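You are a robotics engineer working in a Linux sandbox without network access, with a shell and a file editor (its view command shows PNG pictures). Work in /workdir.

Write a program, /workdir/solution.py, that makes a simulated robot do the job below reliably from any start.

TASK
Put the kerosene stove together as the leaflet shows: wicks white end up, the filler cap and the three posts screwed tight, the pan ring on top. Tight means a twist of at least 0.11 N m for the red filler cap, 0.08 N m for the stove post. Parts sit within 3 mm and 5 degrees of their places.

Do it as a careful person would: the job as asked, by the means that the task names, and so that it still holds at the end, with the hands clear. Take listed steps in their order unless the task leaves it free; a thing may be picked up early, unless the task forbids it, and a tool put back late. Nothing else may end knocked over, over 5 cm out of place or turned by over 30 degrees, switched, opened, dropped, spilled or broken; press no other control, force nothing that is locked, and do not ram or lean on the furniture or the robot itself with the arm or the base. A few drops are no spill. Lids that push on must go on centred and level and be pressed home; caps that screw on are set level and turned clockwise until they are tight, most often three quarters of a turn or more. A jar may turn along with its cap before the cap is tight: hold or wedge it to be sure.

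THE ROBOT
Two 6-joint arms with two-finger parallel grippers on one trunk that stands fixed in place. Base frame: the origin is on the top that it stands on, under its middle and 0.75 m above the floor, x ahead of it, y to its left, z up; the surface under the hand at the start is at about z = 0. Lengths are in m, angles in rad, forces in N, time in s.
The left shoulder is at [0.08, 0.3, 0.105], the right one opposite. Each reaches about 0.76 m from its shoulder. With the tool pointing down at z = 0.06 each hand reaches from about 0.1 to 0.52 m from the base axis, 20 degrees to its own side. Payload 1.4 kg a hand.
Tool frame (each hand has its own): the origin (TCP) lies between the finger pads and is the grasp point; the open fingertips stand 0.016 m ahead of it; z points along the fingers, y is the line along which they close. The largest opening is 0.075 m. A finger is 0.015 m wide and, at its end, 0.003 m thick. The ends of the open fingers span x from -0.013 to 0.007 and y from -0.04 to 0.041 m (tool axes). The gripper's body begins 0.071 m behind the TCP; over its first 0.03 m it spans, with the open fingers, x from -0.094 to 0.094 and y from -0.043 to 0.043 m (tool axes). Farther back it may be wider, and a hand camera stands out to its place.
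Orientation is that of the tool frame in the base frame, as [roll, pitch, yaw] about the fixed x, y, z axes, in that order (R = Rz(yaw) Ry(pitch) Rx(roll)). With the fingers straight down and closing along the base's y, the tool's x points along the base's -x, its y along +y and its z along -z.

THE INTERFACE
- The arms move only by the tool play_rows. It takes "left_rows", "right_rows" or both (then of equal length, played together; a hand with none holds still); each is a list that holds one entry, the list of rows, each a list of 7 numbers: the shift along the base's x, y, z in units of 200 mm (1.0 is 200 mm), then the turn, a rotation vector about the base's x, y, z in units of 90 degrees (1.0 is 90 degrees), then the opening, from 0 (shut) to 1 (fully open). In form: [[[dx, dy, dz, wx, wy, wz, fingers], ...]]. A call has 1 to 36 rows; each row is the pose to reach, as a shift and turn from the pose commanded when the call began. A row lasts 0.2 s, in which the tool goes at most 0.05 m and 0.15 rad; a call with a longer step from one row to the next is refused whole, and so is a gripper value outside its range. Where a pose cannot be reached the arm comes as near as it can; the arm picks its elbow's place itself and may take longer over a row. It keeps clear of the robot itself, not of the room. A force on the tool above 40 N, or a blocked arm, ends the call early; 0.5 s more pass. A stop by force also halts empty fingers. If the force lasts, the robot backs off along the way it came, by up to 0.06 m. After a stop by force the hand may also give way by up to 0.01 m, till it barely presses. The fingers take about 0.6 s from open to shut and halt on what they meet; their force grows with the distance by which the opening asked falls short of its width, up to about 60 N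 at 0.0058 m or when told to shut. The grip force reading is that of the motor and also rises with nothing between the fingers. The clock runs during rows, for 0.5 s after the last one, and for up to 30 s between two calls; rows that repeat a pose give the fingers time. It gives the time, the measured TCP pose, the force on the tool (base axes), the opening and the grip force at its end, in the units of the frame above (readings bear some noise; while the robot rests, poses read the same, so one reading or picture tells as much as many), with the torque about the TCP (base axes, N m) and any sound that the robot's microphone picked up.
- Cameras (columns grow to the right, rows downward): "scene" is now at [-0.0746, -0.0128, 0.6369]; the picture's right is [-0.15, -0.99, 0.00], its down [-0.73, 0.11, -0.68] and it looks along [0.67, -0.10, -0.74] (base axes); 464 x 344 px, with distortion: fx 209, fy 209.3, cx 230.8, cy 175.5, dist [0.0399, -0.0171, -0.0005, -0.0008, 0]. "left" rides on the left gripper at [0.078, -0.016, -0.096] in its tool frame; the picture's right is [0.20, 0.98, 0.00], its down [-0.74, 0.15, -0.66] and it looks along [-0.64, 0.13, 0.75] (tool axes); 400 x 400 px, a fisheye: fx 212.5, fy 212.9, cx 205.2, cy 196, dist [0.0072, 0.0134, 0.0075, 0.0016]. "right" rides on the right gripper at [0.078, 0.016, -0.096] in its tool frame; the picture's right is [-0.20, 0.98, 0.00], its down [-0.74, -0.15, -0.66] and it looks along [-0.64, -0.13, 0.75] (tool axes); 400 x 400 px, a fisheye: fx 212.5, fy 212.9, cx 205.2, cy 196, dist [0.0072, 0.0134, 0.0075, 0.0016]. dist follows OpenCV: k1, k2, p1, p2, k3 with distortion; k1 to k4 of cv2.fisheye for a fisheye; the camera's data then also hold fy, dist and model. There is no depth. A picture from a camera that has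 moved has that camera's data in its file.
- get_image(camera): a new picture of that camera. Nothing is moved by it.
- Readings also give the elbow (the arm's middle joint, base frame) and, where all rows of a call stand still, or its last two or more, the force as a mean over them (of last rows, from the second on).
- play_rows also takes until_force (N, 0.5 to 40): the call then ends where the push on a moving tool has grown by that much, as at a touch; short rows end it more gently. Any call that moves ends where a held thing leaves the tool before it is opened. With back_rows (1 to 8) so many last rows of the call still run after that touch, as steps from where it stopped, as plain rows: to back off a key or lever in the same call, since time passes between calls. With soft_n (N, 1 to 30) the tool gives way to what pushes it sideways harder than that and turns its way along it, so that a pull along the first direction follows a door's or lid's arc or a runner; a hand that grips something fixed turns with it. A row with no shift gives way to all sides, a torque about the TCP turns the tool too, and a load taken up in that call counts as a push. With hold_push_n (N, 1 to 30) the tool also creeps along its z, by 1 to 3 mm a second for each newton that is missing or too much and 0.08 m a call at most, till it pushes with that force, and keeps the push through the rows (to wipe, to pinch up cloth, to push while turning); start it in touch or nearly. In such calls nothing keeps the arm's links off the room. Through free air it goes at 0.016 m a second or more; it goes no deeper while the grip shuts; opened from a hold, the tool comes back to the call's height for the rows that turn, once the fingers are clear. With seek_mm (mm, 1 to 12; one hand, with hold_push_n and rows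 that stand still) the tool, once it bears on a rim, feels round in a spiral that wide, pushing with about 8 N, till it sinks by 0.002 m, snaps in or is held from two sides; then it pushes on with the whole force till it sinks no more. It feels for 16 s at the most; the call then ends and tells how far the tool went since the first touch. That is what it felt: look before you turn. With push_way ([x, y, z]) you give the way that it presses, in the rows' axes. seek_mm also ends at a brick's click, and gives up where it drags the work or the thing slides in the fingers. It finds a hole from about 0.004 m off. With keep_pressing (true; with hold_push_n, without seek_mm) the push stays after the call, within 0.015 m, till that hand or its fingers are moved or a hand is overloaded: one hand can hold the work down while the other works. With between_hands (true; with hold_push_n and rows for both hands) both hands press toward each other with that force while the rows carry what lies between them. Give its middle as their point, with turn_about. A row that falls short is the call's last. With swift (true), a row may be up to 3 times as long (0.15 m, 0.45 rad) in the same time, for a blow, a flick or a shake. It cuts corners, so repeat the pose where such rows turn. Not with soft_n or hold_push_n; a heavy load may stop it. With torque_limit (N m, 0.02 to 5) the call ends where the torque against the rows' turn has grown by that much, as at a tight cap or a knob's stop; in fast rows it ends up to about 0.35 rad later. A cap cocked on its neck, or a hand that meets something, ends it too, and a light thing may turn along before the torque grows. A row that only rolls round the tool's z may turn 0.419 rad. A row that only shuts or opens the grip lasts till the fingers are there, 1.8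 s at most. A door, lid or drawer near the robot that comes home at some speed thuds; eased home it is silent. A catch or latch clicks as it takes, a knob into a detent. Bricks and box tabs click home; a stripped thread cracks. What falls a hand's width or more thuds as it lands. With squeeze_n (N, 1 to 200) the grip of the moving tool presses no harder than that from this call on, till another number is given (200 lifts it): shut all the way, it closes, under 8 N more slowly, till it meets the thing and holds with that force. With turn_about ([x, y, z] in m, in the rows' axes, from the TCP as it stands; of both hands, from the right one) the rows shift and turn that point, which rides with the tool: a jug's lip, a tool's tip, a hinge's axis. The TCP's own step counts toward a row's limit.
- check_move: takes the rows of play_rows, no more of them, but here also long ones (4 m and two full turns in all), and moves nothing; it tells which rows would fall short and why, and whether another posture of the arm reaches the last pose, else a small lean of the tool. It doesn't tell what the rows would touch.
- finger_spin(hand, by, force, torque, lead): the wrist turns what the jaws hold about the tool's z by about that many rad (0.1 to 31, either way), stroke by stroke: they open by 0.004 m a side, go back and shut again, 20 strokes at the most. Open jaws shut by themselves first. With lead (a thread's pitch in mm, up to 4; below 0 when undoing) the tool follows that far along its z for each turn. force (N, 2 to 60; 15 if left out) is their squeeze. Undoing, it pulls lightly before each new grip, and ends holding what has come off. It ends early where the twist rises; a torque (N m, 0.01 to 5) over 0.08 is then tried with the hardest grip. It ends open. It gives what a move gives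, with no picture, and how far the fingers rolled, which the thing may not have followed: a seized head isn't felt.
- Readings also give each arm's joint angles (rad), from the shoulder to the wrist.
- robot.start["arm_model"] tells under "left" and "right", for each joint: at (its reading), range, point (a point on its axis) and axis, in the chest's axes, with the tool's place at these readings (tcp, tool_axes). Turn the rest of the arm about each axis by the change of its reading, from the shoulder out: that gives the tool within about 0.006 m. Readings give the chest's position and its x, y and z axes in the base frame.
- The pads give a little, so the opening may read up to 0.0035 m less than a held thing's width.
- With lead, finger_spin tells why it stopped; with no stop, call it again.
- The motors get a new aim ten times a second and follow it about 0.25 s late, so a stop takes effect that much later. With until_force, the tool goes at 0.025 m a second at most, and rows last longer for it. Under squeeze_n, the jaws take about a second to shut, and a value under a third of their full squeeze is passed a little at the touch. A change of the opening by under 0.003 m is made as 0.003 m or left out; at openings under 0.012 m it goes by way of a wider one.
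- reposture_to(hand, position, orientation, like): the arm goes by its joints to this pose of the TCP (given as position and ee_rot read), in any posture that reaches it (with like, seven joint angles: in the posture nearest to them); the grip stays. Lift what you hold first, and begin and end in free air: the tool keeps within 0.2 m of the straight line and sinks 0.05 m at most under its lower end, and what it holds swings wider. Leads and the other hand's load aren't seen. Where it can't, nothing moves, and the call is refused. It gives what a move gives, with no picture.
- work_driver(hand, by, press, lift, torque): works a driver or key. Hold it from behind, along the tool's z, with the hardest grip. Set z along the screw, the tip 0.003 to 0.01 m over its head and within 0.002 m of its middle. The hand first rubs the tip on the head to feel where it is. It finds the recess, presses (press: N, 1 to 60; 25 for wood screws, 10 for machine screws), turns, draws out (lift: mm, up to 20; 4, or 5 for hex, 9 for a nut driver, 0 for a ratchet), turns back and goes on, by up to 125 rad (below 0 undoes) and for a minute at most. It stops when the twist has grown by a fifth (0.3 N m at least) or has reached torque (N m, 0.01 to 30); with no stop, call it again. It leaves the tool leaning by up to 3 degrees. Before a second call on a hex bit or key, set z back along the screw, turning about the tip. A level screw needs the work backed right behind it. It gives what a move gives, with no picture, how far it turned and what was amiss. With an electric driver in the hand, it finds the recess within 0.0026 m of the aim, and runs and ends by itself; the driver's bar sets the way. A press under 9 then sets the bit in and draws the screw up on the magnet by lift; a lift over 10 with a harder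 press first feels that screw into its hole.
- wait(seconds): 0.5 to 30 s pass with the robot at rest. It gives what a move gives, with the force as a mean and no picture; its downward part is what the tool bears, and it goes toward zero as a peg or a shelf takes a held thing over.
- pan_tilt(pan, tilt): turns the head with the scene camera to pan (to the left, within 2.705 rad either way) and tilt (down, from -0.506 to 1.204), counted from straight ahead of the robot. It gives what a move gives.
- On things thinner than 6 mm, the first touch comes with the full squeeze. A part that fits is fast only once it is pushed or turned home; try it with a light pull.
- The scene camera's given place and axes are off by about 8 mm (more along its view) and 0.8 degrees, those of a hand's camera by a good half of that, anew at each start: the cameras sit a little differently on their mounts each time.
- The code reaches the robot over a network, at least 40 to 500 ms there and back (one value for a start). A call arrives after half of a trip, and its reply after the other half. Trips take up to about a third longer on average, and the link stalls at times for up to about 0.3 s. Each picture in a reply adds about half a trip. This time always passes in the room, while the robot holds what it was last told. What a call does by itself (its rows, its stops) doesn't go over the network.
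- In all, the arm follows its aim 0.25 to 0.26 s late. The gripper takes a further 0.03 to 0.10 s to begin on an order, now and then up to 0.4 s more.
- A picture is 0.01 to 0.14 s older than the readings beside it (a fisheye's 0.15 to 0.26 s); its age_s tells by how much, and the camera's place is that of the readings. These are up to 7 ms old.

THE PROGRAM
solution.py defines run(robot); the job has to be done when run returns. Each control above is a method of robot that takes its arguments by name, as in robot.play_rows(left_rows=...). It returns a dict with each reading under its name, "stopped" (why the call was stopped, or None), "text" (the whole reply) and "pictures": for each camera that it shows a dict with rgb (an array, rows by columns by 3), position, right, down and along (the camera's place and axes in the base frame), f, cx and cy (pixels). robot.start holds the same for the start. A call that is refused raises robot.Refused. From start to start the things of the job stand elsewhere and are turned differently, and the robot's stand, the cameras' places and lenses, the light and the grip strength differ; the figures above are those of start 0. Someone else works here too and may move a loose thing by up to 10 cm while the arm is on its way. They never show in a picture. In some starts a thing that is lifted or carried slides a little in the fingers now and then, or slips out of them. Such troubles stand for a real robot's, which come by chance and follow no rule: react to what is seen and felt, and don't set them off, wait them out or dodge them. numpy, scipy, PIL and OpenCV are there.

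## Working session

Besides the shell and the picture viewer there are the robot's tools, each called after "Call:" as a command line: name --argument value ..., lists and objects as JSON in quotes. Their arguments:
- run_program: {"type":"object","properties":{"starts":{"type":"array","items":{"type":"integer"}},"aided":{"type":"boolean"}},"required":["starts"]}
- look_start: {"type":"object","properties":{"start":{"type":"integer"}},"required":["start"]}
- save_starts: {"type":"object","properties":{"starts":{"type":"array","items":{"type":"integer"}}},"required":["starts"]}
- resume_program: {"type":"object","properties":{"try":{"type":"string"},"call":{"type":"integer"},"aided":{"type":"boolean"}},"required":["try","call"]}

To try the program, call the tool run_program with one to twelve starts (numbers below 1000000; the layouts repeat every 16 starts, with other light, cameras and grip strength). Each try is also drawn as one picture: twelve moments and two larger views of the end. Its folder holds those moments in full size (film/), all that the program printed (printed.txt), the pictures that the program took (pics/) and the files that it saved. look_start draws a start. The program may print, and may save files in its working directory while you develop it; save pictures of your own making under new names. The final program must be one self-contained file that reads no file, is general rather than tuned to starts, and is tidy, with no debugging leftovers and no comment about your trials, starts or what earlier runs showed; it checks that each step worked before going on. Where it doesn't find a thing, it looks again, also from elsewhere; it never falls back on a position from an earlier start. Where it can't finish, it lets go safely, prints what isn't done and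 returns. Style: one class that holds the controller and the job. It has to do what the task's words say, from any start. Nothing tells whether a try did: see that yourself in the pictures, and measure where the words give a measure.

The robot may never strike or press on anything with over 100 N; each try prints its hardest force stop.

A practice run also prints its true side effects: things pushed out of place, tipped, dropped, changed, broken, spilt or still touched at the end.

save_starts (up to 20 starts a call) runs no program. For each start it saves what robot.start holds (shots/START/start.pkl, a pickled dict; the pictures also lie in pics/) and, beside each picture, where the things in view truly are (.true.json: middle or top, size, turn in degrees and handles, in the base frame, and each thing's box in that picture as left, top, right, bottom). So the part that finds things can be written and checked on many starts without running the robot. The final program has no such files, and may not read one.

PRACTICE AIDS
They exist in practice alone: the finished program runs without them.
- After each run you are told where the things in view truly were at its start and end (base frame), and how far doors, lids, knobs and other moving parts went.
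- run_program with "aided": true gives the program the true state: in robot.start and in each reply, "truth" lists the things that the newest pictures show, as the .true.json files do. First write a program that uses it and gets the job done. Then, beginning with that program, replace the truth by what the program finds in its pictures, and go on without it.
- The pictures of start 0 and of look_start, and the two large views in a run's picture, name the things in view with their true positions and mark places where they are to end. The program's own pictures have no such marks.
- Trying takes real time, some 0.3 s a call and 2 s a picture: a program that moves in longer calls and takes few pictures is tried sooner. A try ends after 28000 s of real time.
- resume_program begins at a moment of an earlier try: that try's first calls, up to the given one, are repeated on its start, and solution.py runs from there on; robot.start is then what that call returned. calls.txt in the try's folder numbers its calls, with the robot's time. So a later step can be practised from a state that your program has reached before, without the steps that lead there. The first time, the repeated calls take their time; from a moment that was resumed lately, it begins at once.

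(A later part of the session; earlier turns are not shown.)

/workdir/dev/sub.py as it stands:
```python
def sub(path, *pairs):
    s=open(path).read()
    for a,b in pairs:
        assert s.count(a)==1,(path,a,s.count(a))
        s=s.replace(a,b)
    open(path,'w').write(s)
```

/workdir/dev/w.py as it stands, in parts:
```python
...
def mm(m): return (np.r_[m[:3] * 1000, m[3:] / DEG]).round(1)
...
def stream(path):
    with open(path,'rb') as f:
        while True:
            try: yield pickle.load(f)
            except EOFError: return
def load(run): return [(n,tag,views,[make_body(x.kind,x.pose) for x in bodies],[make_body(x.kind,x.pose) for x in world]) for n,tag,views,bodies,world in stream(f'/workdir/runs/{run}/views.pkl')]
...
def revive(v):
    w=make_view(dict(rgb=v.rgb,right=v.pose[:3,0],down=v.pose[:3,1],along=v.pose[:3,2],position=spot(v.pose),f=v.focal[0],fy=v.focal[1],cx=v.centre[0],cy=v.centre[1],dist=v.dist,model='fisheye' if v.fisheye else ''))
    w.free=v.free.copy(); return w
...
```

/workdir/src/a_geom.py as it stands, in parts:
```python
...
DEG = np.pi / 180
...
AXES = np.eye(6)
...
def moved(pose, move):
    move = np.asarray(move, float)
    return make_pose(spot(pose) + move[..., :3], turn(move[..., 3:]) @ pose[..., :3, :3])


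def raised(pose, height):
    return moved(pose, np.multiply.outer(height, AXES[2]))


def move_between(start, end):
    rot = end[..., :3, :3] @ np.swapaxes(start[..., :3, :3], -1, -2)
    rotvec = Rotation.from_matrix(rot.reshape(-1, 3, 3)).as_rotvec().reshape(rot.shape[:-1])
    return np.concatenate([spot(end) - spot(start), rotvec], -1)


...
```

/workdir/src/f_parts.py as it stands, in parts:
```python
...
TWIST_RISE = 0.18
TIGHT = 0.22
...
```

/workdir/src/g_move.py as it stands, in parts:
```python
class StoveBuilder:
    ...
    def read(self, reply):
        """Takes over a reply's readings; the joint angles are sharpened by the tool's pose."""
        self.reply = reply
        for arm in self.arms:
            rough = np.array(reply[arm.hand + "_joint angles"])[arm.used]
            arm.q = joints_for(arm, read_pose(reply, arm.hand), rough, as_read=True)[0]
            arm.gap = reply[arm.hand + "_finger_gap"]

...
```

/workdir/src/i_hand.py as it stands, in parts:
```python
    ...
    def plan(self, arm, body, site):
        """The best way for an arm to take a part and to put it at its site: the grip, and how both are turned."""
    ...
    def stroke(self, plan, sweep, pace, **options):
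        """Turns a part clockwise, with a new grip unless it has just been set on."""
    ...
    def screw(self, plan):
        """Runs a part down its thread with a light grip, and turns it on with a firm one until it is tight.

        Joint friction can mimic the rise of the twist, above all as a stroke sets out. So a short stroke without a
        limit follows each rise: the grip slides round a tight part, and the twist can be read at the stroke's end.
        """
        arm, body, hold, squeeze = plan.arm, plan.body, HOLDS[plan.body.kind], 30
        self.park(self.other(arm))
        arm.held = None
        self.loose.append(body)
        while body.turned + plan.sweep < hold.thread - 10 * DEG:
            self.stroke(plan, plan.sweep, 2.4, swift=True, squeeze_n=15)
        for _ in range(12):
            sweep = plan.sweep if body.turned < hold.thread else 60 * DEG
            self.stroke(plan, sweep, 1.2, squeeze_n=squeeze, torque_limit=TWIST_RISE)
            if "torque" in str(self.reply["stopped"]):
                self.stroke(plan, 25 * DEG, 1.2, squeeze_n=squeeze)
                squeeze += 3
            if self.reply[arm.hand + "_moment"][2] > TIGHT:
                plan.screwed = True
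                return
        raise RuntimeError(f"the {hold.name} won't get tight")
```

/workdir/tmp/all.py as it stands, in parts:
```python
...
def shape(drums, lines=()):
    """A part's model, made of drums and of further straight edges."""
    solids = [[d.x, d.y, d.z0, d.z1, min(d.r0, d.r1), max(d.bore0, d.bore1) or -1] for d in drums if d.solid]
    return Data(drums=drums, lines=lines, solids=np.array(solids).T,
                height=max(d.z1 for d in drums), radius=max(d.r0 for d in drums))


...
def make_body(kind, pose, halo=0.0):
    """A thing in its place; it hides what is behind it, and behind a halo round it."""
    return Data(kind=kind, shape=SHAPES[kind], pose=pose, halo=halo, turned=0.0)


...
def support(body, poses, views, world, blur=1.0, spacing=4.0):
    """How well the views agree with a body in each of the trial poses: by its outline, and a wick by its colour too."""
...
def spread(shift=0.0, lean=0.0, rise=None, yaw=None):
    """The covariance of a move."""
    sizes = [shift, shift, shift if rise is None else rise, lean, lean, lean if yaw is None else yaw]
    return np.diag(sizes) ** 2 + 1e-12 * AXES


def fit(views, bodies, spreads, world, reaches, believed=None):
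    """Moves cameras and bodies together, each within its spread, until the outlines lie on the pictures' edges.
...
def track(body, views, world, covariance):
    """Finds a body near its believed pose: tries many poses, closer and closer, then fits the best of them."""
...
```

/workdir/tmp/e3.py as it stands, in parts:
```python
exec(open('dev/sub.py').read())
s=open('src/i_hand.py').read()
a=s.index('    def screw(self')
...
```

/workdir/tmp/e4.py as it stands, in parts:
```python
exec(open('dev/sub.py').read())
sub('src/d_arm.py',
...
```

```bash
cd /workdir && cat src/g_move.py; cat dev/w.py; cat dev/g46.py; cat dev/g45.py
```

```text
class StoveBuilder:
    """Drives both arms and does the job. Steps raise RuntimeError when they can't go on."""

    def __init__(self, robot):
        self.robot = robot
        self.reply = robot.start
        self.arms = [make_arm(robot.start, hand) for hand in ("left", "right")]
        self.chance = np.random.default_rng(0)
        self.tank = None
        self.loose = []
        self.fitted = []
        self.bumps = []

    # Moving the arms

    def other(self, arm):
        return self.arms[arm is self.arms[0]]

    def read(self, reply):
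        """Takes over a reply's readings; the joint angles are sharpened by the tool's pose."""
        self.reply = reply
        for arm in self.arms:
            rough = np.array(reply[arm.hand + "_joint angles"])[arm.used]
            arm.q = joints_for(arm, read_pose(reply, arm.hand), rough, as_read=True)[0]
            arm.gap = reply[arm.hand + "_finger_gap"]

    def grips(self, arm, body):
        """Whether the fingers stand as far apart as the part is wide."""
        return 0.55 * HOLDS[body.kind].width < arm.gap < HOLDS[body.kind].width + 0.005

    def play(self, arm, aims, **options):
        """Sets the fingers, then sends joint aims as rows and takes over the readings; tells whether all rows ran."""
        aims = np.clip(aims, arm.limits[0] + 0.012, arm.limits[1] - 0.012)
        aims, arm.ordered = np.vstack([arm.aim] * (1 + (arm.opening != arm.ordered)) + [aims]), arm.opening
        splits = (effort(arm, aims) / (5.6 if options.get("swift") else 1.9)).astype(int)
        aims = np.vstack([np.linspace(a, b, n + 2)[1:] for a, b, n in zip(aims, aims[1:], splits)])
        for i in range(0, len(aims), 36):
            batch = aims[i:i + 36]
            moves = move_between(chain(arm, arm.aim)[0], chain(arm, batch)[0]) / np.repeat([0.2, np.pi / 2], 3)
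            rows = np.c_[moves, np.full(len(moves), arm.opening / FULL_GAP)]
            reply = self.robot.play_rows(**{arm.hand + "_rows": [rows.tolist()]}, **options)
            self.read(reply)
            arm.aim = arm.q if reply["stopped"] else batch[-1]
            if arm.held and arm.ordered == 0 and not self.grips(arm, arm.held):
                lost, arm.held = arm.held, None
                raise RuntimeError(f"the {HOLDS[lost.kind].name} slipped out of the {arm.hand} hand")
            if any("out of reach" in key for key in reply):
                arm.aim, arm.adrift, arm.caution = arm.q, True, min(arm.caution + 0.008, 0.016)
                self.regain(arm)
                return False
            if reply["stopped"]:
                arm.adrift = False
                return False
        return True

    def regain(self, arm):
        """After a row has fallen short, makes the pose as read the commanded one again, if the robot allows it here."""
        try:
            reply = self.robot.reposture_to(hand=arm.hand, position=self.reply[arm.hand + "_position"],
                                            orientation=self.reply[arm.hand + "_ee_rot"],
                                            like=self.reply[arm.hand + "_joint angles"])
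        except self.robot.Refused:
            return
        arm.aim, arm.adrift = arm.q, False
        self.read(reply)

    def bump(self, arm):
        """Notes where a hand has met something, and gives the error to raise."""
        self.bumps.append(spot(tool_pose(arm)))
        return RuntimeError(f"the {arm.hand} hand is held up")

    def follow(self, arm, path, pace, free=True, **options):
        """Moves along a dense path of joint angles, easing in and out and leading each joint by its friction."""
        reached = np.r_[0, np.cumsum(effort(arm, path) + 1e-9)]
        rows = np.arange(int(reached[-1] / pace + 4.6)) + 0.5
        done = np.r_[0, np.cumsum(np.minimum(1, np.minimum(rows / 3, rows[::-1] / 4)))]
        path = np.stack([np.interp(done / done[-1] * reached[-1], reached, angle) for angle in path.T], 1)
        speed = np.diff(path, axis=0)
        way = np.tanh(speed / (0.1 * np.abs(speed).max(1, keepdims=True) + 1e-9))
        aims = np.vstack([path[1:] + FRICTION * way, [path[-1] + FRICTION * way[-1]] * 2, path[-1]]) + arm.droop
        if not self.play(arm, np.vstack([(arm.aim + aims[0]) / 2, aims]), **options):
            return False
        slid = free & (np.abs(way[-2:].mean(0)) > 0.9) & (np.abs(path[-1] - path[0]) > 0.04)
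        arm.droop = np.clip(arm.droop + 0.4 * slid * np.clip(path[-1] - arm.q, -0.04, 0.04), -MOST_DROOP, MOST_DROOP)
        return True

    def trace(self, arm, poses, pace, **options):
        """Moves the tool through a dense row of poses."""
        path, margin = joints_for(arm, poses, arm.q)
        if margin[1:].min() < -0.03:
            raise RuntimeError(f"the {arm.hand} hand can't reach its goal")
        return self.follow(arm, path, pace, **options)

    def glide(self, arm, goal, pace=0.5, **options):
        """Moves the tool in a straight line."""
        now = tool_pose(arm)
        return self.trace(arm, moved(now, np.outer(np.linspace(0, 1, 12), move_between(now, goal))), pace, **options)

    def lift(self, arm, height):
        """Raises the tool straight up, as nearly as the joints allow."""
        self.follow(arm, joints_for(arm, raised(tool_pose(arm), np.linspace(0, height, 8)), arm.q)[0], 0.6)

    def settle(self, arm, goal, point, tolerance, levers=(0.01, 0.003)):
        """Brings a point of the tool over its goal by short kicks that break single joints loose."""
        weight = np.r_[1, 1, 0.15, levers[0], levers]
        choices = np.array(list(np.ndindex((2,) * 6)))[1:]
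        for kicks in range(10):
            now, pivots, axes = true_chain(arm, arm.q)
            miss = weight * move_between(now @ make_pose(point), goal @ make_pose(point))
            if np.linalg.norm((miss / weight)[:3]) > HELD_UP:
                raise self.bump(arm)
            if np.linalg.norm(miss) < tolerance * (1 + 0.08 * kicks):
                return
            slopes = weight[:, None] * jacobian(placed(now, point), pivots, axes) * choices[:, None]
            back = slopes.transpose(0, 2, 1)
            steps = np.linalg.solve(back @ slopes + 0.015 ** 2 * AXES, back @ miss[:, None])[..., 0]
            left = miss - (slopes @ steps[..., None])[..., 0]
            risk = (left ** 2).sum(1) + ((slopes * (KICK_SCATTER + 0.3 * np.abs(steps[:, None]))) ** 2).sum((1, 2))
            step = np.clip(steps[risk.argmin()], -0.03, 0.03) * choices[risk.argmin()]
            way, before = np.sign(step), arm.q
            side = ((way > 0) * 1, np.arange(6))
            kick = way * (FRICTION + arm.stiction[side]) + step + np.clip(step, -0.008, 0.008)
            if not self.play(arm, before + arm.droop + np.array([kick, step])):
                return
            short = np.clip(way * (step - (arm.q - before)), -0.005, 0.005)
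            stuck = (way != 0) & (way * (arm.q - before) < 0.0007)
            arm.stiction[side] = np.clip(arm.stiction[side] + 0.7 * short + 0.002 * stuck, 0, STICTION + 0.015)

    def set_fingers(self, arm, opening, **options):
        arm.opening = min(opening, FULL_GAP)
        self.play(arm, arm.aim[None], **options)

    # Keeping clear

    def world(self):
        return [self.tank] + self.fitted + self.loose

    def balls(self, arm, gap):
        """Balls that stand for the hand and for what it holds, in the tool frame."""
        local = hand_balls(arm, gap)
        if arm.held:
            local = np.vstack([local, np.pad(placed(arm.grip, skin(arm.held.kind)), ((0, 0), (0, 1)))])
        return local

    def room(self, arm, q, local, ignore=None):
        """For a stack of joint angles, the distance from the arm to the nearest thing."""
        middles, radii = arm_balls(arm, q, local)
        points = middles.reshape(-1, 3)
        gaps = np.minimum(distance_to([body for body in self.world() if body is not ignore], points),
                          points[:, 2] - BOARD_LEVEL + 0.02 * (ignore is not None))
        return np.minimum((gaps.reshape(middles.shape[:-1]) - radii).min(-1), self_room(arm, q) + 0.002 - arm.caution)

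    def elbow_room(self, arm, q, local, other_q):
        """The same, counting the other arm at its given joint angles too."""
        other = self.other(arm)
        middles, radii = arm_balls(arm, q, local, 0.07 + arm.caution)
        far_middles, far_radii = arm_balls(other, other_q, self.balls(other, other.gap)[::2], 0.07 + arm.caution)
        gaps = (cdist(middles.reshape(-1, 3), far_middles) - far_radii).min(1) - 0.02
        return np.minimum((gaps.reshape(middles.shape[:-1]) - radii).min(-1), self.room(arm, q, local))

    def find_way(self, arm, end):
        """A short path to the given joint angles: a curve that is bent until it keeps clear of everything."""
        local, other_q = self.balls(arm, max(arm.gap, arm.opening)), self.other(arm).q
        t = np.sin(np.linspace(0, np.pi / 2, 33))[:, None] ** 2
        line = arm.q + t * (end - arm.q)
        swell = np.c_[3 * t * (1 - t) ** 2, 3 * t ** 2 * (1 - t)]
        ends = self.elbow_room(arm, line[[0, -1]], local, other_q)
        rise = 0.08 * min(1, np.abs(end - arm.q).max())
        wanted = np.minimum(0.028, np.minimum(ends[0] + rise * t[:, 0], ends[1] + rise * (1 - t[:, 0])))
        bulges, width = np.zeros((1, 2, 6)), np.array([0.5, 0.5, 0.6, 0.5, 0.2, 0.2])
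        for attempt in range(100):
            paths = line + swell @ bulges
            strides = np.linalg.norm(np.gradient(spot(chain(arm, paths)[0]), axis=1), axis=2)
            room = self.elbow_room(arm, paths, local, other_q) - np.maximum(strides / 2 - 0.01, 0)
            lack = np.maximum(wanted - room, 0)
            beyond = np.maximum(0.02 - leeway(arm, paths[:, 6:-6]), 0).sum(1)
            best = (1e4 * (lack ** 2).sum(1) + 100 * beyond + strides.sum(1) + 0.2 * (bulges ** 2).sum((1, 2))).argmin()
            if lack[best].max() < 0.004 + 0.0004 * min(attempt, 30) and beyond[best] == 0 and not 0 < attempt < 6:
                return paths[best]
            steps = self.chance.normal(size=(30, 2, 6)) * width - bulges[best] / 2
            bulges = bulges[best] + steps * np.linspace(0, 1, 30)[:, None, None] if attempt % 25 < 24 else 2 * steps
        raise RuntimeError(f"the {arm.hand} hand finds no clear way")

    def travel(self, arm, goal):
        """Goes to a tool pose round all obstacles, and comes back the same way if it is held up."""
        end, margin = joints_for(arm, goal)
        if margin < 0:
            raise RuntimeError(f"the {arm.hand} hand can't reach its goal")
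        path = self.find_way(arm, end)
        if not self.follow(arm, path, 1.5):
            raise self.bump(arm)
        if arm.adrift:
            self.regain(arm)
        elif np.linalg.norm(spot(tool_pose(arm)) - spot(goal)) > HELD_UP:
            self.follow(arm, path[::-1], 0.8)
            raise self.bump(arm)

    def bearing(self, arm, place):
        """The heading from an arm's base to a place."""
        way = place - arm.pivots[0]
        return np.arctan2(way[..., 1], way[..., 0])

    def posture(self, arm, heading, reach, height, pitch, swing=0.0, roll=0.0):
        """A tool pose given round the arm's base; the last three angles are in degrees, mirrored for the right arm."""
        place = arm.pivots[0] * [1, 1, 0] + polar(reach, heading, height)
        return pointing(place, heading + arm.side * swing * DEG, pitch * DEG) @ yawed(arm.side * roll * DEG)

    def park(self, arm):
        """Takes a hand out of the way, to where its camera still sees the stove."""
        goal = self.posture(arm, 0.0, 0.26, 0.25, 30, -25)
        if np.abs(move_between(tool_pose(arm), goal)).max() > 0.05:
            self.travel(arm, goal)

    def make_way(self, arm, pose, clearance=0.04):
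        """Parks the other arm if it is near a pose that this one is about to take."""
        q, local = joints_for(arm, pose)[0], self.balls(arm, FULL_GAP)
        if self.elbow_room(arm, q, local, self.other(arm).q) < min(self.room(arm, q, local), clearance):
            self.park(self.other(arm))
import pickle,glob,time,sys,json,os
open('/workdir/tmp/all.py','w').write(''.join(open(_f).read() for _f in sorted(glob.glob('/workdir/src/[a-z]_*.py')))); exec(compile(open('/workdir/tmp/all.py').read(),'/workdir/tmp/all.py','exec'))
sys.path.insert(0,'/workdir/dev'); from mont import mont; from zoom import zoom
np.set_printoptions(precision=4,suppress=True,linewidth=170,legacy='1.25')
def start(i): return pickle.load(open(f'/workdir/shots/{i}/start.pkl','rb'))
def truth(i): return json.load(open(glob.glob(f'/workdir/shots/{i}/pics/*scene.true.json')[0]))['things']
def draw(v,bodies,world=None,box=None,s=3,gamma=.65,spacing=3,mask=True,size=None):
    H,W=v.rgb.shape[:2]; x0,y0,x1,y1=[int(a) for a in (box or (0,0,W,H))]; x0=max(x0,0);y0=max(y0,0)
    if size: s=size/(x1-x0)
    z=zoom(v.rgb.astype(np.uint8),x0,y0,x1,y1,s,gamma,0); C=[(255,0,255),(0,255,255),(255,255,0),(255,0,0),(0,80,255)]
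    for i,b in enumerate(bodies):
        P=shown(b,v,world or bodies,spacing)[0]
        if not len(P): continue
        for u,w in project(v,P[in_sight(v,P)] if mask else P): cv2.circle(z,(int((u-x0+.5)*s*16-8),int((w-y0+.5)*s*16-8)),13,C[i%5],-1,cv2.LINE_AA,4)
    return z
def around(v,p,r=50):
    u,w=project(v,np.array(p)); u=int(np.clip(u,r,v.rgb.shape[1]-r)); w=int(np.clip(w,r,v.rgb.shape[0]-r)); return (u-r,w-r,u+r,w+r)

def lastrun(k=-1): return sorted(glob.glob('/workdir/runs/*'),key=lambda p:(int(os.path.basename(p).split('_')[0]),os.path.getmtime(p)))[k]
def mm(m): return (np.r_[m[:3] * 1000, m[3:] / DEG]).round(1)
def show(ims,cols=3,labels=None): mont(ims,'/workdir/tmp/a.png',cols,labels=labels)
def stream(path):
    with open(path,'rb') as f:
        while True:
            try: yield pickle.load(f)
            except EOFError: return
def load(run): return [(n,tag,views,[make_body(x.kind,x.pose) for x in bodies],[make_body(x.kind,x.pose) for x in world]) for n,tag,views,bodies,world in stream(f'/workdir/runs/{run}/views.pkl')]
def load_log(run):
    L=list(stream(f'/workdir/runs/{run}/log.pkl'))
    if len(L)==1 and isinstance(L[0],tuple): return L[0]
    for l in L[1:]:
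        for p in (l[3].get('pictures') or {}).values(): p['rgb']=cv2.imdecode(p['rgb'],1)
    return L[0],L[1:]
def revive(v):
    w=make_view(dict(rgb=v.rgb,right=v.pose[:3,0],down=v.pose[:3,1],along=v.pose[:3,2],position=spot(v.pose),f=v.focal[0],fy=v.focal[1],cx=v.centre[0],cy=v.centre[1],dist=v.dist,model='fisheye' if v.fisheye else ''))
    w.free=v.free.copy(); return w
NAMES = {'wick tube':'wick','wide pierced sleeve':'wide','narrow pierced sleeve':'narrow','black pan ring':'ring','heat shield':'shield','flame spreader':'spreader','red filler cap':'cap','stove post':'post','stove tank':'tank'}
def builder(run,cp='step0'):
    b=StoveBuilder.__new__(StoveBuilder); n,d=pickle.load(open(f'/workdir/runs/{run}/cp_{cp}.pkl','rb')); b.__dict__.update(d)
    for x in b.world(): x.halo=0; x.shape=SHAPES[x.kind]
    for a in b.arms: a.adrift=False; a.used=np.arange(7)!=2
    return b
def all_views(run,upto=1e9,since=0):
    """every hand picture of a run as (call, view), posed by the calibrated arms"""
    b=builder(run); st,LOG=load_log(run); out=[]
    for a in b.arms: a.q=a.rest
    for n,name,kw,o in LOG:
        if n>upto: break
        if 'left_position' in o:
            for a in b.arms: a.q=joints_for(a,read_pose(o,a.hand),a.q,as_read=True)[0]; a.gap=o[a.hand+'_finger_gap']
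        if name=='get_image' and kw['camera']!='scene' and n>=since:
            b.robot=Data(get_image=lambda camera:o); v=b.look(b.arms[kw['camera']=='right']); v.truth=o.get('truth'); v.tool=[tool_pose(a) for a in b.arms]; out.append((n,v))
    return b,st,out
def true_bodies(b,things):
    T=[t for t in things if t['name']=='stove tank'][0]; base=b.tank.pose@make_pose([-T['centre'][0],-T['centre'][1],-.009])
    return [make_body(NAMES[t['name']],base@yawed((t['yaw']+90)*DEG,[*t['centre'][:2],t['foot_top_z'][0]])) for t in things if t['name'] in NAMES and t['name']!='stove tank']
def scatter(series,xr,yr,title='',size=260,step=(10,5),line=False):
    im=np.full((size,size,3),255,np.uint8); X=lambda x:int((x-xr[0])/(xr[1]-xr[0])*size); Y=lambda y:int(size-(y-yr[0])/(yr[1]-yr[0])*size)
    for x in np.arange(np.ceil(xr[0]/step[0])*step[0],xr[1],step[0]): cv2.line(im,(X(x),0),(X(x),size),(120,)*3 if abs(x)<1e-9 else (225,)*3)
    for y in np.arange(np.ceil(yr[0]/step[1])*step[1],yr[1],step[1]): cv2.line(im,(0,Y(y)),(size,Y(y)),(120,)*3 if abs(y)<1e-9 else (225,)*3)
    for s,c in zip(series,[(200,0,0),(0,0,220),(0,150,0),(200,120,0),(150,0,150),(0,150,150)]):
        for x,y in s: cv2.circle(im,(X(x),Y(y)),2,c,-1)
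    cv2.putText(im,title,(25,12),0,.4,(0,0,0)); cv2.rectangle(im,(0,0),(size-1,size-1),(0,0,0)); return im
# g46.py PROGRAM RUN...: plays runs back and saves each find_held problem
import sys,os,copy,pickle
src=open('/workdir/dev/t_same.py').read(); exec(src[:src.index('out=[]')])
for run in sys.argv[2:]:
    G={}; exec(compile(open(sys.argv[1]).read(),'p','exec'),G); B=G['StoveBuilder']; R=Back(run); G['print']=lambda *a:None; Data=G['Data']
    F=open(f'/workdir/tmp/held_{run}.pkl','wb'); S=dict(on=None,n=0,put=0)
    fh,tr,put=B.find_held,G['track'],B.put
    def pack(v): return Data(**{k:(x.astype(np.uint8) if k=='rgb' else x.astype(np.float16) if k=='grain' else x) for k,x in vars(v).items() if k not in('smooth','brass','arm')})
    def track(body,views,world,cov):
        rec=None
        if S['on'] is not None and len(views)==2:
            b,arm=S['on']; rec=dict(run=run,call=len(R.calls),n=S['n'],put=S['put'],kind=body.kind,believed=body.pose,views=[pack(v) for v in views],world=[(x.kind,x.pose) for x in world],cov=cov,tool=G['tool_pose'](arm),tank=b.tank.pose); S['n']+=1
        tr(body,views,world,cov)
        if rec: rec['found']=body.pose; pickle.dump(rec,F)
    def find_held(b,arm,*a):
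        S['on']=(b,arm)
        try: return fh(b,arm,*a)
        finally: S['on']=None
    def put2(b,P): S['n']=0; S['put']+=1; return put(b,P)
    G['track']=track; B.find_held=find_held; B.put=put2
    try: G['StoveBuilder'](R).build()
    except End: pass
    F.close(); print(run,R.same,len(R.L),flush=True)
# g45.py RUN CALL...: the two views of find_held with the part and the tank drawn, close up
exec(open('/workdir/dev/w.py').read())
run=sys.argv[1]; want=[int(a) for a in sys.argv[2:]]; ims=[[],[]]; lab=[[],[]]
for n,tag,views,bodies,world in load(run):
    if n in want:
        for k,v in enumerate(views[:2]):
            v=revive(v); x=bodies[0]; p=placed(x.pose,np.array([0,0,-.005]))
            ims[k].append(draw(v,bodies+world[:1],world+bodies,around(v,p,28),size=330,spacing=2.5)); lab[k].append(f'{n} {tag}')
show(ims[0]+ims[1],len(ims[0]),lab[0]+lab[1])
```

```bash
cd /workdir && cat src/b_shapes.py && sed -n 1,168p src/a_geom.py | grep -n "def make_view" -A32 && cat dev/g44.py && ls -la tmp/held_* | cut -c20-
```

```text
# The parts. Each frame has its origin under the middle of the part and its z along the part's axis.

def drum(z0, z1, r0, r1=None, bore=(0, 0), at=(0, 0), edges="bts", solid=True):
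    """An upright cone or tube; edges names those that show: bottom, top, sides, inner top (i), inner bottom (j)."""
    return Data(x=at[0], y=at[1], z0=z0, z1=z1, r0=r0, r1=r1 or r0, bore0=bore[0], bore1=bore[1], edges=edges,
                solid=solid)


def shape(drums, lines=()):
    """A part's model, made of drums and of further straight edges."""
    solids = [[d.x, d.y, d.z0, d.z1, min(d.r0, d.r1), max(d.bore0, d.bore1) or -1] for d in drums if d.solid]
    return Data(drums=drums, lines=lines, solids=np.array(solids).T,
                height=max(d.z1 for d in drums), radius=max(d.r0 for d in drums))


def fin_lines(angle):
    """The edges of one of the pan ring's fins."""
    corners = [(0.045, 0.022), (0.104, 0.022), (0.104, 0.003)]
    side = polar(0.002, angle + np.pi / 2)
    return [(polar(a[0], angle, a[1]) + s * side, polar(b[0], angle, b[1]) + s * side)
            for a, b in zip(corners, corners[1:]) for s in (-1, 1)]


WICK_HOLES = polar(0.0365, np.arange(6) * 60 * DEG, 0.100)
STUDS = polar(0.090, np.arange(3) * 120 * DEG, 0.0636)
NECK = polar(0.097, np.pi, 0.072)
LEVER = polar(np.linspace(0.073, 0.112, 5), -60 * DEG, 0.077)
FINS = np.array([60, 180, 300]) * DEG
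HEXAGON = polar(0.00866, np.arange(7) * 60 * DEG)
SHAPES = {
    "tank": shape([drum(0, 0.056, 0.1183, edges="ts"), drum(0.056, 0.061, 0.085, edges=""),
                   drum(0.061, 0.097, 0.043, edges=""), drum(0.097, 0.100, 0.068, edges="t"),
                   drum(0.100, 0.107, 0.058, 0.056, bore=(0.0504, 0.0527), edges="btij"),
                   drum(0.100, 0.109, 0.0245, 0.0215, edges="bt"),
                   drum(0.060, 0.072, 0.0116, bore=(0.0086, 0.0086), at=NECK, edges="tis")]
                  + [drum(0.099, 0.100, 0.0056, at=p, edges="t", solid=False) for p in WICK_HOLES]
                  + [drum(0.060, 0.0636, 0.010, at=p, edges="t") for p in STUDS]
                  + [drum(0.0636, 0.0765, 0.003, at=p, edges="ts") for p in STUDS]
                  + [drum(0.070, 0.084, 0.006, at=p, edges="") for p in LEVER]),
    "cap": shape([drum(0, 0.016, 0.015, 0.0147)]),
    "wick": shape([drum(0, 0.052, 0.0047, edges="bs"), drum(0.052, 0.060, 0.0042, edges="ts")]),
    "narrow": shape([drum(0, 0.0845, 0.0265, bore=(0.0253, 0.0253), edges="si"),
                     drum(0, 0.0845, 0.0274, edges="bt", solid=False)]),
    "wide": shape([drum(0, 0.0846, 0.048, bore=(0.047, 0.047), edges="si"),
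                   drum(0, 0.0846, 0.0489, edges="bt", solid=False)]),
    "shield": shape([drum(0, 0.094, 0.0618, bore=(0.0592, 0.0592), edges="btsi")]),
    "spreader": shape([drum(0, 0.008, 0.024, edges=""), drum(0.008, 0.010, 0.0308, edges="t"),
                       drum(0.013, 0.025, 0.0068)]),
    "post": shape([drum(0, 0.138, 0.0075, edges=""), drum(0.138, 0.152, 0.0035, edges="s")],
                  [(corner, corner + 0.138 * UP) for corner in HEXAGON[:6]]
                  + [(a + z * UP, b + z * UP) for a, b in zip(HEXAGON, HEXAGON[1:]) for z in (0, 0.138)]),
    "ring": shape([drum(0, 0.003, 0.1043, bore=(0.0747, 0.0747), edges="t"),
                   drum(0, 0.003, 0.0747, edges="t", solid=False)]
                  + [drum(0, 0.003, 0.0042, at=p, edges="t", solid=False) for p in STUDS],
                  [line for angle in FINS for line in fin_lines(angle)]),
    "rack": shape([drum(0, 0.049, 0.022, edges="")]),
}


def make_body(kind, pose, halo=0.0):
    """A thing in its place; it hides what is behind it, and behind a halo round it."""
    return Data(kind=kind, shape=SHAPES[kind], pose=pose, halo=halo, turned=0.0)


def distance_to(bodies, points):
    """How far each point is from the nearest of the bodies; only distances under some 6 cm are exact."""
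    least = np.full(len(points), 1.0)
    for body in bodies:
        local = within(body.pose, points)
        near = (np.hypot(*local[:, :2].T) < body.shape.radius + 0.08) & (local[:, 2] < body.shape.height + 0.08)
        x, y, z0, z1, outer, bore = body.shape.solids[:, :, None]
        r, z = np.hypot(local[near, 0] - x, local[near, 1] - y), local[near, 2]
        a, b = np.maximum(r - outer, bore - r), np.maximum(z - z1, z0 - z)
        gap = np.hypot(np.maximum(a, 0), np.maximum(b, 0)) + np.minimum(np.maximum(a, b), 0)
        least[near] = np.minimum(least[near], gap.min(0))
    return least


def skin(kind):
    """Points on a part's surface."""
    return np.vstack([polar(d.r0, np.linspace(0, 2 * np.pi, int(4 + d.r0 * 300), endpoint=False), z)
                      for d in SHAPES[kind].drums if d.solid
                      for z in np.linspace(d.z0, d.z1, int(2 + (d.z1 - d.z0) / 0.04))])
109:def make_view(picture):
110-    """A picture with its camera's pose, and maps of its edges (grain), its brass and what the robot leaves free."""
111-    rgb = np.asarray(picture["rgb"], np.float32)
112-    view = Data(pose=camera_pose(picture), rgb=rgb, smooth=cv2.GaussianBlur(rgb, (0, 0), 0.6),
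113-                focal=np.array([picture["f"], picture["fy"]]), centre=np.array([picture["cx"], picture["cy"]]),
114-                dist=np.array(picture["dist"]), fisheye=picture["model"] == "fisheye")
115-    soft = np.sqrt(cv2.GaussianBlur(rgb, (0, 0), 0.8) + 8) * 20
116-    gx, gy = cv2.Sobel(soft, cv2.CV_32F, 1, 0) / 8, cv2.Sobel(soft, cv2.CV_32F, 0, 1) / 8
117-    xx, yy, xy = (gx * gx).sum(2), (gy * gy).sum(2), (gx * gy).sum(2)
118-    view.grain = np.dstack([xx - yy, 2 * xy]) / (xx + yy + 40)[..., None]
119-    yellow, blue = view.smooth[..., :2].min(2), view.smooth[..., 2]
120-    view.brass = np.clip(((yellow - blue) / (yellow + blue + 10) - 0.2) / 0.3, 0, 1)
121-    view.free = np.zeros(rgb.shape[:2], np.uint8)
122-    view.free[3:-3, 3:-3] = 1
123-    if view.fisheye:
124-        v, u = np.indices(view.free.shape)
125-        view.free[np.hypot(u - view.centre[0], v - view.centre[1]) > 1.07 * view.focal[0]] = 0
126-    return view
127-
128-
129-def to_pixels(view, local):
130-    """Where points of the camera's own frame show in its picture."""
131-    k = view.dist
132-    if view.fisheye:
133-        r = np.hypot(local[..., 0], local[..., 1]) + 1e-12
134-        t = np.minimum(np.arctan2(r, local[..., 2]), 1.7)
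135-        s = t * t
136-        flat = local[..., :2] * (t * (1 + s * (k[0] + s * (k[1] + s * (k[2] + s * k[3])))) / r)[..., None]
137-    else:
138-        depth = np.maximum(local[..., 2], 0.45 * np.hypot(local[..., 0], local[..., 1]) + 1e-6)
139-        x, y = local[..., 0] / depth, local[..., 1] / depth
140-        s = x * x + y * y
141-        g = 1 + s * (k[0] + s * (k[1] + s * k[4]))
import glob,re,numpy as np,collections
num=lambda s:np.array([float(x) for x in s.replace(',',' ').split()])
NOM=dict(cap=13,wick=46,narrow=74,wide=76,spreader=21,post=124,shield=86,ring=14)
D=collections.defaultdict(list)
for f in sorted(glob.glob('/workdir/runs/*/log.txt')):
    r=f.split('/')[-2]
    if int(r[:3]) not in (13,15,16,26,27): continue
    kind=None; first=True; prev=None
    for l in open(f):
        m=re.search(r'=== PICK (\w+)',l)
        if m: kind=m[1]; first=True; continue
        m=re.match(r"\[(\d+)\] find_held .*?\[\((\d+), (\d+)\), \((\d+), (\d+)\)\], 'at', array\(\[([^\]]*)\]\), 'pinch', array\(\[([^\]]*)\]\)",l)
        if m and kind:
            p=num(m[7]); D[kind].append((r,int(m[1]),first,p,int(m[2])/max(1,int(m[3])),int(m[4])/max(1,int(m[5])),num(m[6]),None if first else p-prev)); first=False; prev=p
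for k,X in D.items():
    F=[x for x in X if x[2]]; z=np.array([x[3][2]-NOM[k] for x in F])
    print(k,len(X),len(F),'first dz pct',np.percentile(z,[0,1,5,50,95,99,100]).round(1),'own',np.percentile([x[4] for x in X],[0,1,5,50]).round(2),'side',np.percentile([x[5] for x in X],[0,1,5,50]).round(2))
    for x in sorted(F,key=lambda x:-abs(x[3][2]-NOM[k]))[:3]: print('     ',x[0],x[1],x[3],'%.2f %.2f'%x[4:6])
agent 128337785 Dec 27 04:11 tmp/held_027_start112.pkl
agent 130904544 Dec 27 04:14 tmp/held_027_start113.pkl
agent 143738281 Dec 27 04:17 tmp/held_027_start114.pkl
agent 120637531 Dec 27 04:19 tmp/held_027_start115.pkl
agent 125771064 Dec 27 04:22 tmp/held_027_start116.pkl
agent 100103469 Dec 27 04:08 tmp/held_027_start117.pkl
agent 133471298 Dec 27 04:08 tmp/held_027_start118.pkl
agent 110370512 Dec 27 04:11 tmp/held_027_start119.pkl
agent 120637524 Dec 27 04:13 tmp/held_027_start124.pkl
agent 130904547 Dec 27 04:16 tmp/held_027_start125.pkl
agent 128337819 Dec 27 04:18 tmp/held_027_start126.pkl
```

```bash
cd /workdir && python3 - <<'EOF'
exec(open('dev/sub.py').read())
sub('src/i_hand.py',
("""        for _ in range(12):
            sweep = plan.sweep if body.turned < hold.thread else 60 * DEG
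            self.stroke(plan, sweep, 1.2, squeeze_n=squeeze, torque_limit=TWIST_RISE)
            if "torque" in str(self.reply["stopped"]):
                self.stroke(plan, 25 * DEG, 1.2, squeeze_n=squeeze)
                squeeze += 3
            if self.reply[arm.hand + "_moment"][2] > TIGHT:
                plan.screwed = True
                return
""","""        for _ in range(20):
            sweep = plan.sweep if body.turned < hold.thread else 60 * DEG
            self.stroke(plan, sweep, 1.2, squeeze_n=squeeze, torque_limit=TWIST_RISE)
            if "torque" in str(self.reply["stopped"]):
                self.stroke(plan, 25 * DEG, 1.2, squeeze_n=squeeze)
            twist = self.reply[arm.hand + "_moment"][2]
            if twist >= TIGHT:
                plan.screwed = True
                return
            squeeze += 3 * (twist > TIGHT / 2)
"""))
EOF
python3 dev/g44.py | cut -c1-200; grep -n "find_held\|===\|put\b" runs/027_start117/log.txt | sed -n '/\[41[0-9]\]/,$p' | head -20 | cut -c1-260
```

```text
cap 178 61 first dz pct [-3.1 -2.7 -2.4  0.7  4.2  6.4  8.9] own [0.74 0.77 0.82 0.94] side [0.33 0.38 0.5  0.81]
      027_start127 45 [ 2.1 -0.2 21.9] 0.87 0.83
      013_start16 40 [ 2.2  0.3 17.8] 0.78 0.65
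      027_start126 39 [ 0.9 -0.9 17.4] 0.79 0.75
wick 1534 346 first dz pct [-5.6 -4.9 -3.9 -0.4  3.1  4.8  5.7] own [0.   0.   0.5  0.81] side [0.   0.   0.5  0.83]
      026_start110 250 [-0.7 -0.4 51.7] 0.84 0.88
      013_start17 217 [-1.4  0.  40.4] 0.82 0.87
      013_start18 459 [-1.2 -1.2 40.9] 0.92 0.88
narrow 149 52 first dz pct [-2.5 -1.5  0.1  2.8  5.5  5.8  5.9] own [0.62 0.65 0.69 0.8 ] side [0.38 0.42 0.55 0.75]
      027_start114 257 [-0.8  1.  79.9] 0.87 0.85
      016_start62 267 [-1.2 -0.2 79.8] 0.80 0.78
      016_start53 283 [ 0.1  1.2 79.5] 0.68 0.91
wide 153 52 first dz pct [-3.8 -3.7 -2.6  0.9  4.3  5.4  5.9] own [0.66 0.72 0.75 0.87] side [0.26 0.3  0.44 0.68]
      015_start32 285 [  2.9 -46.8  81.9] 0.85 0.86
      026_start107 332 [ 1.7 48.7 81. ] 0.88 0.56
      015_start33 289 [ 3.1 48.5 80.7] 0.82 0.67
spreader 155 52 first dz pct [1.1 1.4 1.9 4.3 6.7 7.  7.3] own [0.62 0.66 0.73 0.85] side [0.47 0.53 0.63 0.87]
      027_start124 334 [-2.  -0.  28.3] 0.90 0.72
      016_start57 343 [-3.9 -0.3 27.8] 0.88 0.60
      026_start101 305 [-2.7 -0.7 27.7] 0.83 0.66
post 591 153 first dz pct [-7.3 -6.4 -4.7  0.3  6.   9.7 12.2] own [0.12 0.3  0.72 0.87] side [0.21 0.26 0.64 0.89]
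      013_start21 467 [  0.6  -1.2 136.2] 0.88 0.90
      015_start44 534 [  2.8   0.6 134.9] 0.83 0.92
      016_start53 511 [  1.1   1.4 132.5] 0.84 0.92
shield 153 47 first dz pct [-4.9 -4.5 -3.6 -0.4  2.4 10.1 12.3] own [0.37 0.47 0.56 0.81] side [0.18 0.21 0.34 0.78]
      015_start32 607 [  0.8 -59.9  98.3] 0.88 0.55
      015_start32 569 [ -3.3 -64.1  93.5] 0.55 0.20
      016_start59 683 [  4.  -60.9  81.1] 0.94 0.98
ring 202 47 first dz pct [-3.8 -3.2 -2.1  1.6  5.6  9.3 11.6] own [0.35 0.38 0.45 0.68] side [0.39 0.4  0.44 0.56]
      027_start118 642 [29.7 52.7 25.6] 0.77 0.63
      016_start50 642 [27.5 50.8 20.6] 0.70 0.71
      016_start48 562 [29.2 48.2 19.7] 0.77 0.52
312:[416] === PICK post left score 1.32 pitch 50 az -63 -50 sweep 120 [167.6   0.1  -0. ] t 1007.8
322:[429] find_held calls 2 cpu 1.8 ('reg 345/439 406/499 351/431 351/441', [(148, 178), (121, 129)], 'at', array([-53.9,  85.6,  85. ,   0.8,   2.5, -49.1]), 'pinch', array([  0.9,  -0.4, 123.1]), '', '')
325:[436] find_held calls 2 cpu 1.8 ('reg 369/484 348/439', [(139, 181), (47, 133)], 'at', array([-46.9,  82.2,  82.6,   1.8,  -0.2, -50.6]), 'pinch', array([  1.4,  -0.2, 125.6]), '', '')
327:[442] find_held calls 2 cpu 1.8 ('reg 380/491 348/433', [(150, 182), (46, 131)], 'at', array([-45.3,  79.9,  83.6,   1.7,  -0.1, -50.3]), 'pinch', array([  0.9,  -0.2, 125.9]), '', '')
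329:[445] find_held calls 2 cpu 1.7 ('reg 369/491 340/436', [(153, 185), (45, 132)], 'at', array([-47.8,  80.5,  83.1,   2. ,   1.3, -49.7]), 'pinch', array([  1. ,  -0.2, 125.6]), '', '')
332:[453] find_held calls 2 cpu 1.6 ('reg 386/493 342/434', [(160, 197), (49, 137)], 'at', array([-47.6,  81.3,  70.3,   2.2,   3.2, -49.6]), 'pinch', array([  1.7,  -0.1, 132.1]), '', '')
333:[453] put calls 31 cpu 10.7 ('t', 1069.6)
341:[462] === PICK post left score 1.48 pitch 50 az -50 -50 sweep 120 [-45.   77.9  70.3] t 1100.3
355:[478] === PICK post left score 1.45 pitch 50 az 40 -50 sweep 120 [ 73.2 439.5   0. ] t 1132.3
372:[500] === PICK post right score -1.68 pitch 42 az 71 60 sweep 120 [177.6 -91.1   0. ] t 1180.7
382:[513] find_held calls 2 cpu 1.7 ('reg 339/433 346/410 350/412 332/435', [(184, 193), (124, 129)], 'at', array([-46.7,  75.1,  87.2,   0. ,   0.6,  60.3]), 'pinch', array([  0.7,   1.1, 122.4]), '', '')
384:[516] find_held calls 2 cpu 1.7 ('reg 344/400 333/438', [(188, 193), (120, 129)], 'at', array([-45. ,  78.4,  88.8,   0.4,   0. ,  60.2]), 'pinch', array([  0.6,   1.1, 122.2]), '', '')
387:[520] find_held calls 2 cpu 1.6 ('reg 334/394 311/419', [(180, 192), (126, 130)], 'at', array([-44.5,  78.2,  68. ,  -0.1,  -0.2,  60.1]), 'pinch', array([  0.3,   1.2, 123.3]), '', '')
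388:[520] put calls 14 cpu 6.7 ('t', 1223.1)
410:[554] === PICK post right score 1.52 pitch 50 az 58 50 sweep 120 [168.6 -80.6   0. ] t 1376.2
421:[565] === PICK post left score 0.98 pitch 50 az 2 -50 sweep 60 [282.6 502.4  -0. ] t 1399.7
435:[581] === PICK post right score 1.52 pitch 50 az 6 50 sweep 120 [ 261.4 -206.9   -0. ] t 1435.2
455:[606] === PICK post left score 0.98 pitch 50 az 2 -50 sweep 60 [282.9 500.   -0. ] t 1485.9
490:[658] === PICK post left score 0.98 pitch 50 az 62 -50 sweep 60 [ 32.  519.7   0. ] t 1600.7
506:[679] === PICK post right score 1.52 pitch 50 az 12 50 sweep 120 [ 266.  -208.4   -0. ] t 1647.2
```

```bash
cd /workdir && cat > dev/g52.py <<'EOF'
# g52.py RUN...: find_held's tracking with a search for large slides, on saved problems
exec(open('/workdir/dev/w.py').read())
cv2.setNumThreads(1)
def full(v):
    w=revive(v); w.grain=v.grain.astype(np.float32); w.pose=v.pose; return w
def track2(body, views, world, covariance, slide=0.0):
    believed, root, best = body.pose, np.linalg.cholesky(covariance), np.zeros(6)
    spacing = np.clip(60 * np.sqrt(body.shape.radius * body.shape.height) + 2, 3, 7)
    scatter = np.random.default_rng(0).normal(size=(4, 4000, 6)) * np.linspace(0, 1, 4000)[:, None] ** 0.3
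    drops = np.outer(np.random.default_rng(1).uniform(0, slide, 4000) * (np.arange(4000) % 2), np.linalg.solve(root, -AXES[2]))
    for k,(steps, scale, blur) in enumerate(zip(scatter, (2.5, 1.2, 0.5, 0.2), (1.8, 1.3, 1.0, 0.8))):
        trials = best + scale * steps
        if k==0: trials = best + scale*steps*np.where(np.arange(4000)%2,.6,1)[:,None] + drops
        poses = moved(believed, trials @ root.T)
        choice = (support(body, poses, views, world, blur, spacing) - 6 * np.log1p((trials ** 2).sum(1) / 3)).argmax()
        best, body.pose = trials[choice], poses[choice]
    spreads = [spread()] * len(views) + [covariance * max(1, best @ best / 6)]
    fit(views, [body], spreads, world, (2.5, 2, 1.5, 1.5), believed)
def track3(body, views, world, covariance, slide=0.0):
    believed, root, best = body.pose, np.linalg.cholesky(covariance), np.zeros(6)
    spacing = np.clip(60 * np.sqrt(body.shape.radius * body.shape.height) + 2, 3, 7)
    scatter = np.random.default_rng(0).normal(size=(5, 4000, 6)) * np.linspace(0, 1, 4000)[:, None] ** 0.3
    scatter[1] += np.outer(np.linspace(0, slide, 4000), np.linalg.solve(root, -AXES[2])) / .6
    for steps, scale, blur in zip(scatter, (2.5, .6, 1.2, 0.5, 0.2), (1.8, 1.5, 1.3, 1.0, 0.8)):
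        trials = best + scale * steps
        poses = moved(believed, trials @ root.T)
        choice = (support(body, poses, views, world, blur, spacing) - 6 * np.log1p((trials ** 2).sum(1) / 3)).argmax()
        best, body.pose = trials[choice], poses[choice]
    spreads = [spread()] * len(views) + [covariance * max(1, best @ best / 6)]
    fit(views, [body], spreads, world, (2.5, 2, 1.5, 1.5), believed)
if __name__=='__main__':
  out=[]
  for run in sys.argv[2:]:
    for i,p in enumerate(stream(f'/workdir/tmp/held_{run}.pkl')):
        if p['kind']=='wick' and i%4 or p['kind'] not in('wick','post') and i%2: continue
        V=[full(v) for v in p['views']]; W=[make_body(*x) for x in p['world']]; r=dict(run=run,call=p['call'],kind=p['kind'])
        for up in (0,16):
            for name,f in (('old',lambda *a:track(*a)),('t2',lambda *a:track2(*a,.028)),('t3',lambda *a:track3(*a,.028))):
                if name=='old' and up==0: continue
                b=make_body(p['kind'],raised(p['believed'],up/1000)); P=[v.pose for v in V]; f(b,V,W,p['cov'])
                for v,q in zip(V,P): v.pose=q
                r[name,up]=mm(move_between(p['found'],b.pose)),b.matched/max(1,b.visible)
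        out.append(r)
    pickle.dump(out,open(f'/workdir/tmp/g52_{sys.argv[1]}.pkl','wb'))
EOF
(OMP_NUM_THREADS=1 timeout 560 python3 dev/g52.py a 027_start117 027_start112 &  OMP_NUM_THREADS=1 timeout 560 python3 dev/g52.py b 027_start118 027_start114; wait); cat > dev/g53.py <<'EOF'
import pickle,glob,numpy as np,collections
R=[r for f in glob.glob('/workdir/tmp/g52_*.pkl') for r in pickle.load(open(f,'rb'))]
keys=[k for k in R[0] if isinstance(k,tuple)]
for kind in ('cap','wick','narrow','wide','spreader','post','shield','ring'):
    X=[r for r in R if r['kind']==kind]
    print(kind,len(X),' '.join(f"{k[0]}/{k[1]}:{sum(np.abs(r[k][0][:3]).max()>2 for r in X)}" for k in keys))
for r in R:
    for k in keys:
        if k[1]==0 and np.abs(r[k][0][:3]).max()>1.5: print(r['run'],r['call'],r['kind'],k,r[k][0],round(r[k][1],2))
EOF
python3 dev/g53.py
```

```text
cap 8 t2/0:0 t3/0:0 old/16:8 t2/16:8 t3/16:5
wick 21 t2/0:0 t3/0:0 old/16:10 t2/16:10 t3/16:10
narrow 4 t2/0:0 t3/0:0 old/16:3 t2/16:0 t3/16:0
wide 4 t2/0:0 t3/0:0 old/16:3 t2/16:0 t3/16:0
spreader 7 t2/0:0 t3/0:0 old/16:0 t2/16:0 t3/16:0
post 55 t2/0:1 t3/0:1 old/16:54 t2/16:28 t3/16:15
shield 5 t2/0:0 t3/0:0 old/16:5 t2/16:0 t3/16:0
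ring 5 t2/0:0 t3/0:0 old/16:1 t2/16:0 t3/16:1
027_start117 429 post ('t2', 0) [ -0.7   0.7 -20.6  -0.   -0.    1. ] 0.94
027_start117 429 post ('t3', 0) [ -0.7   0.7 -20.6  -0.   -0.    1. ] 0.94
```

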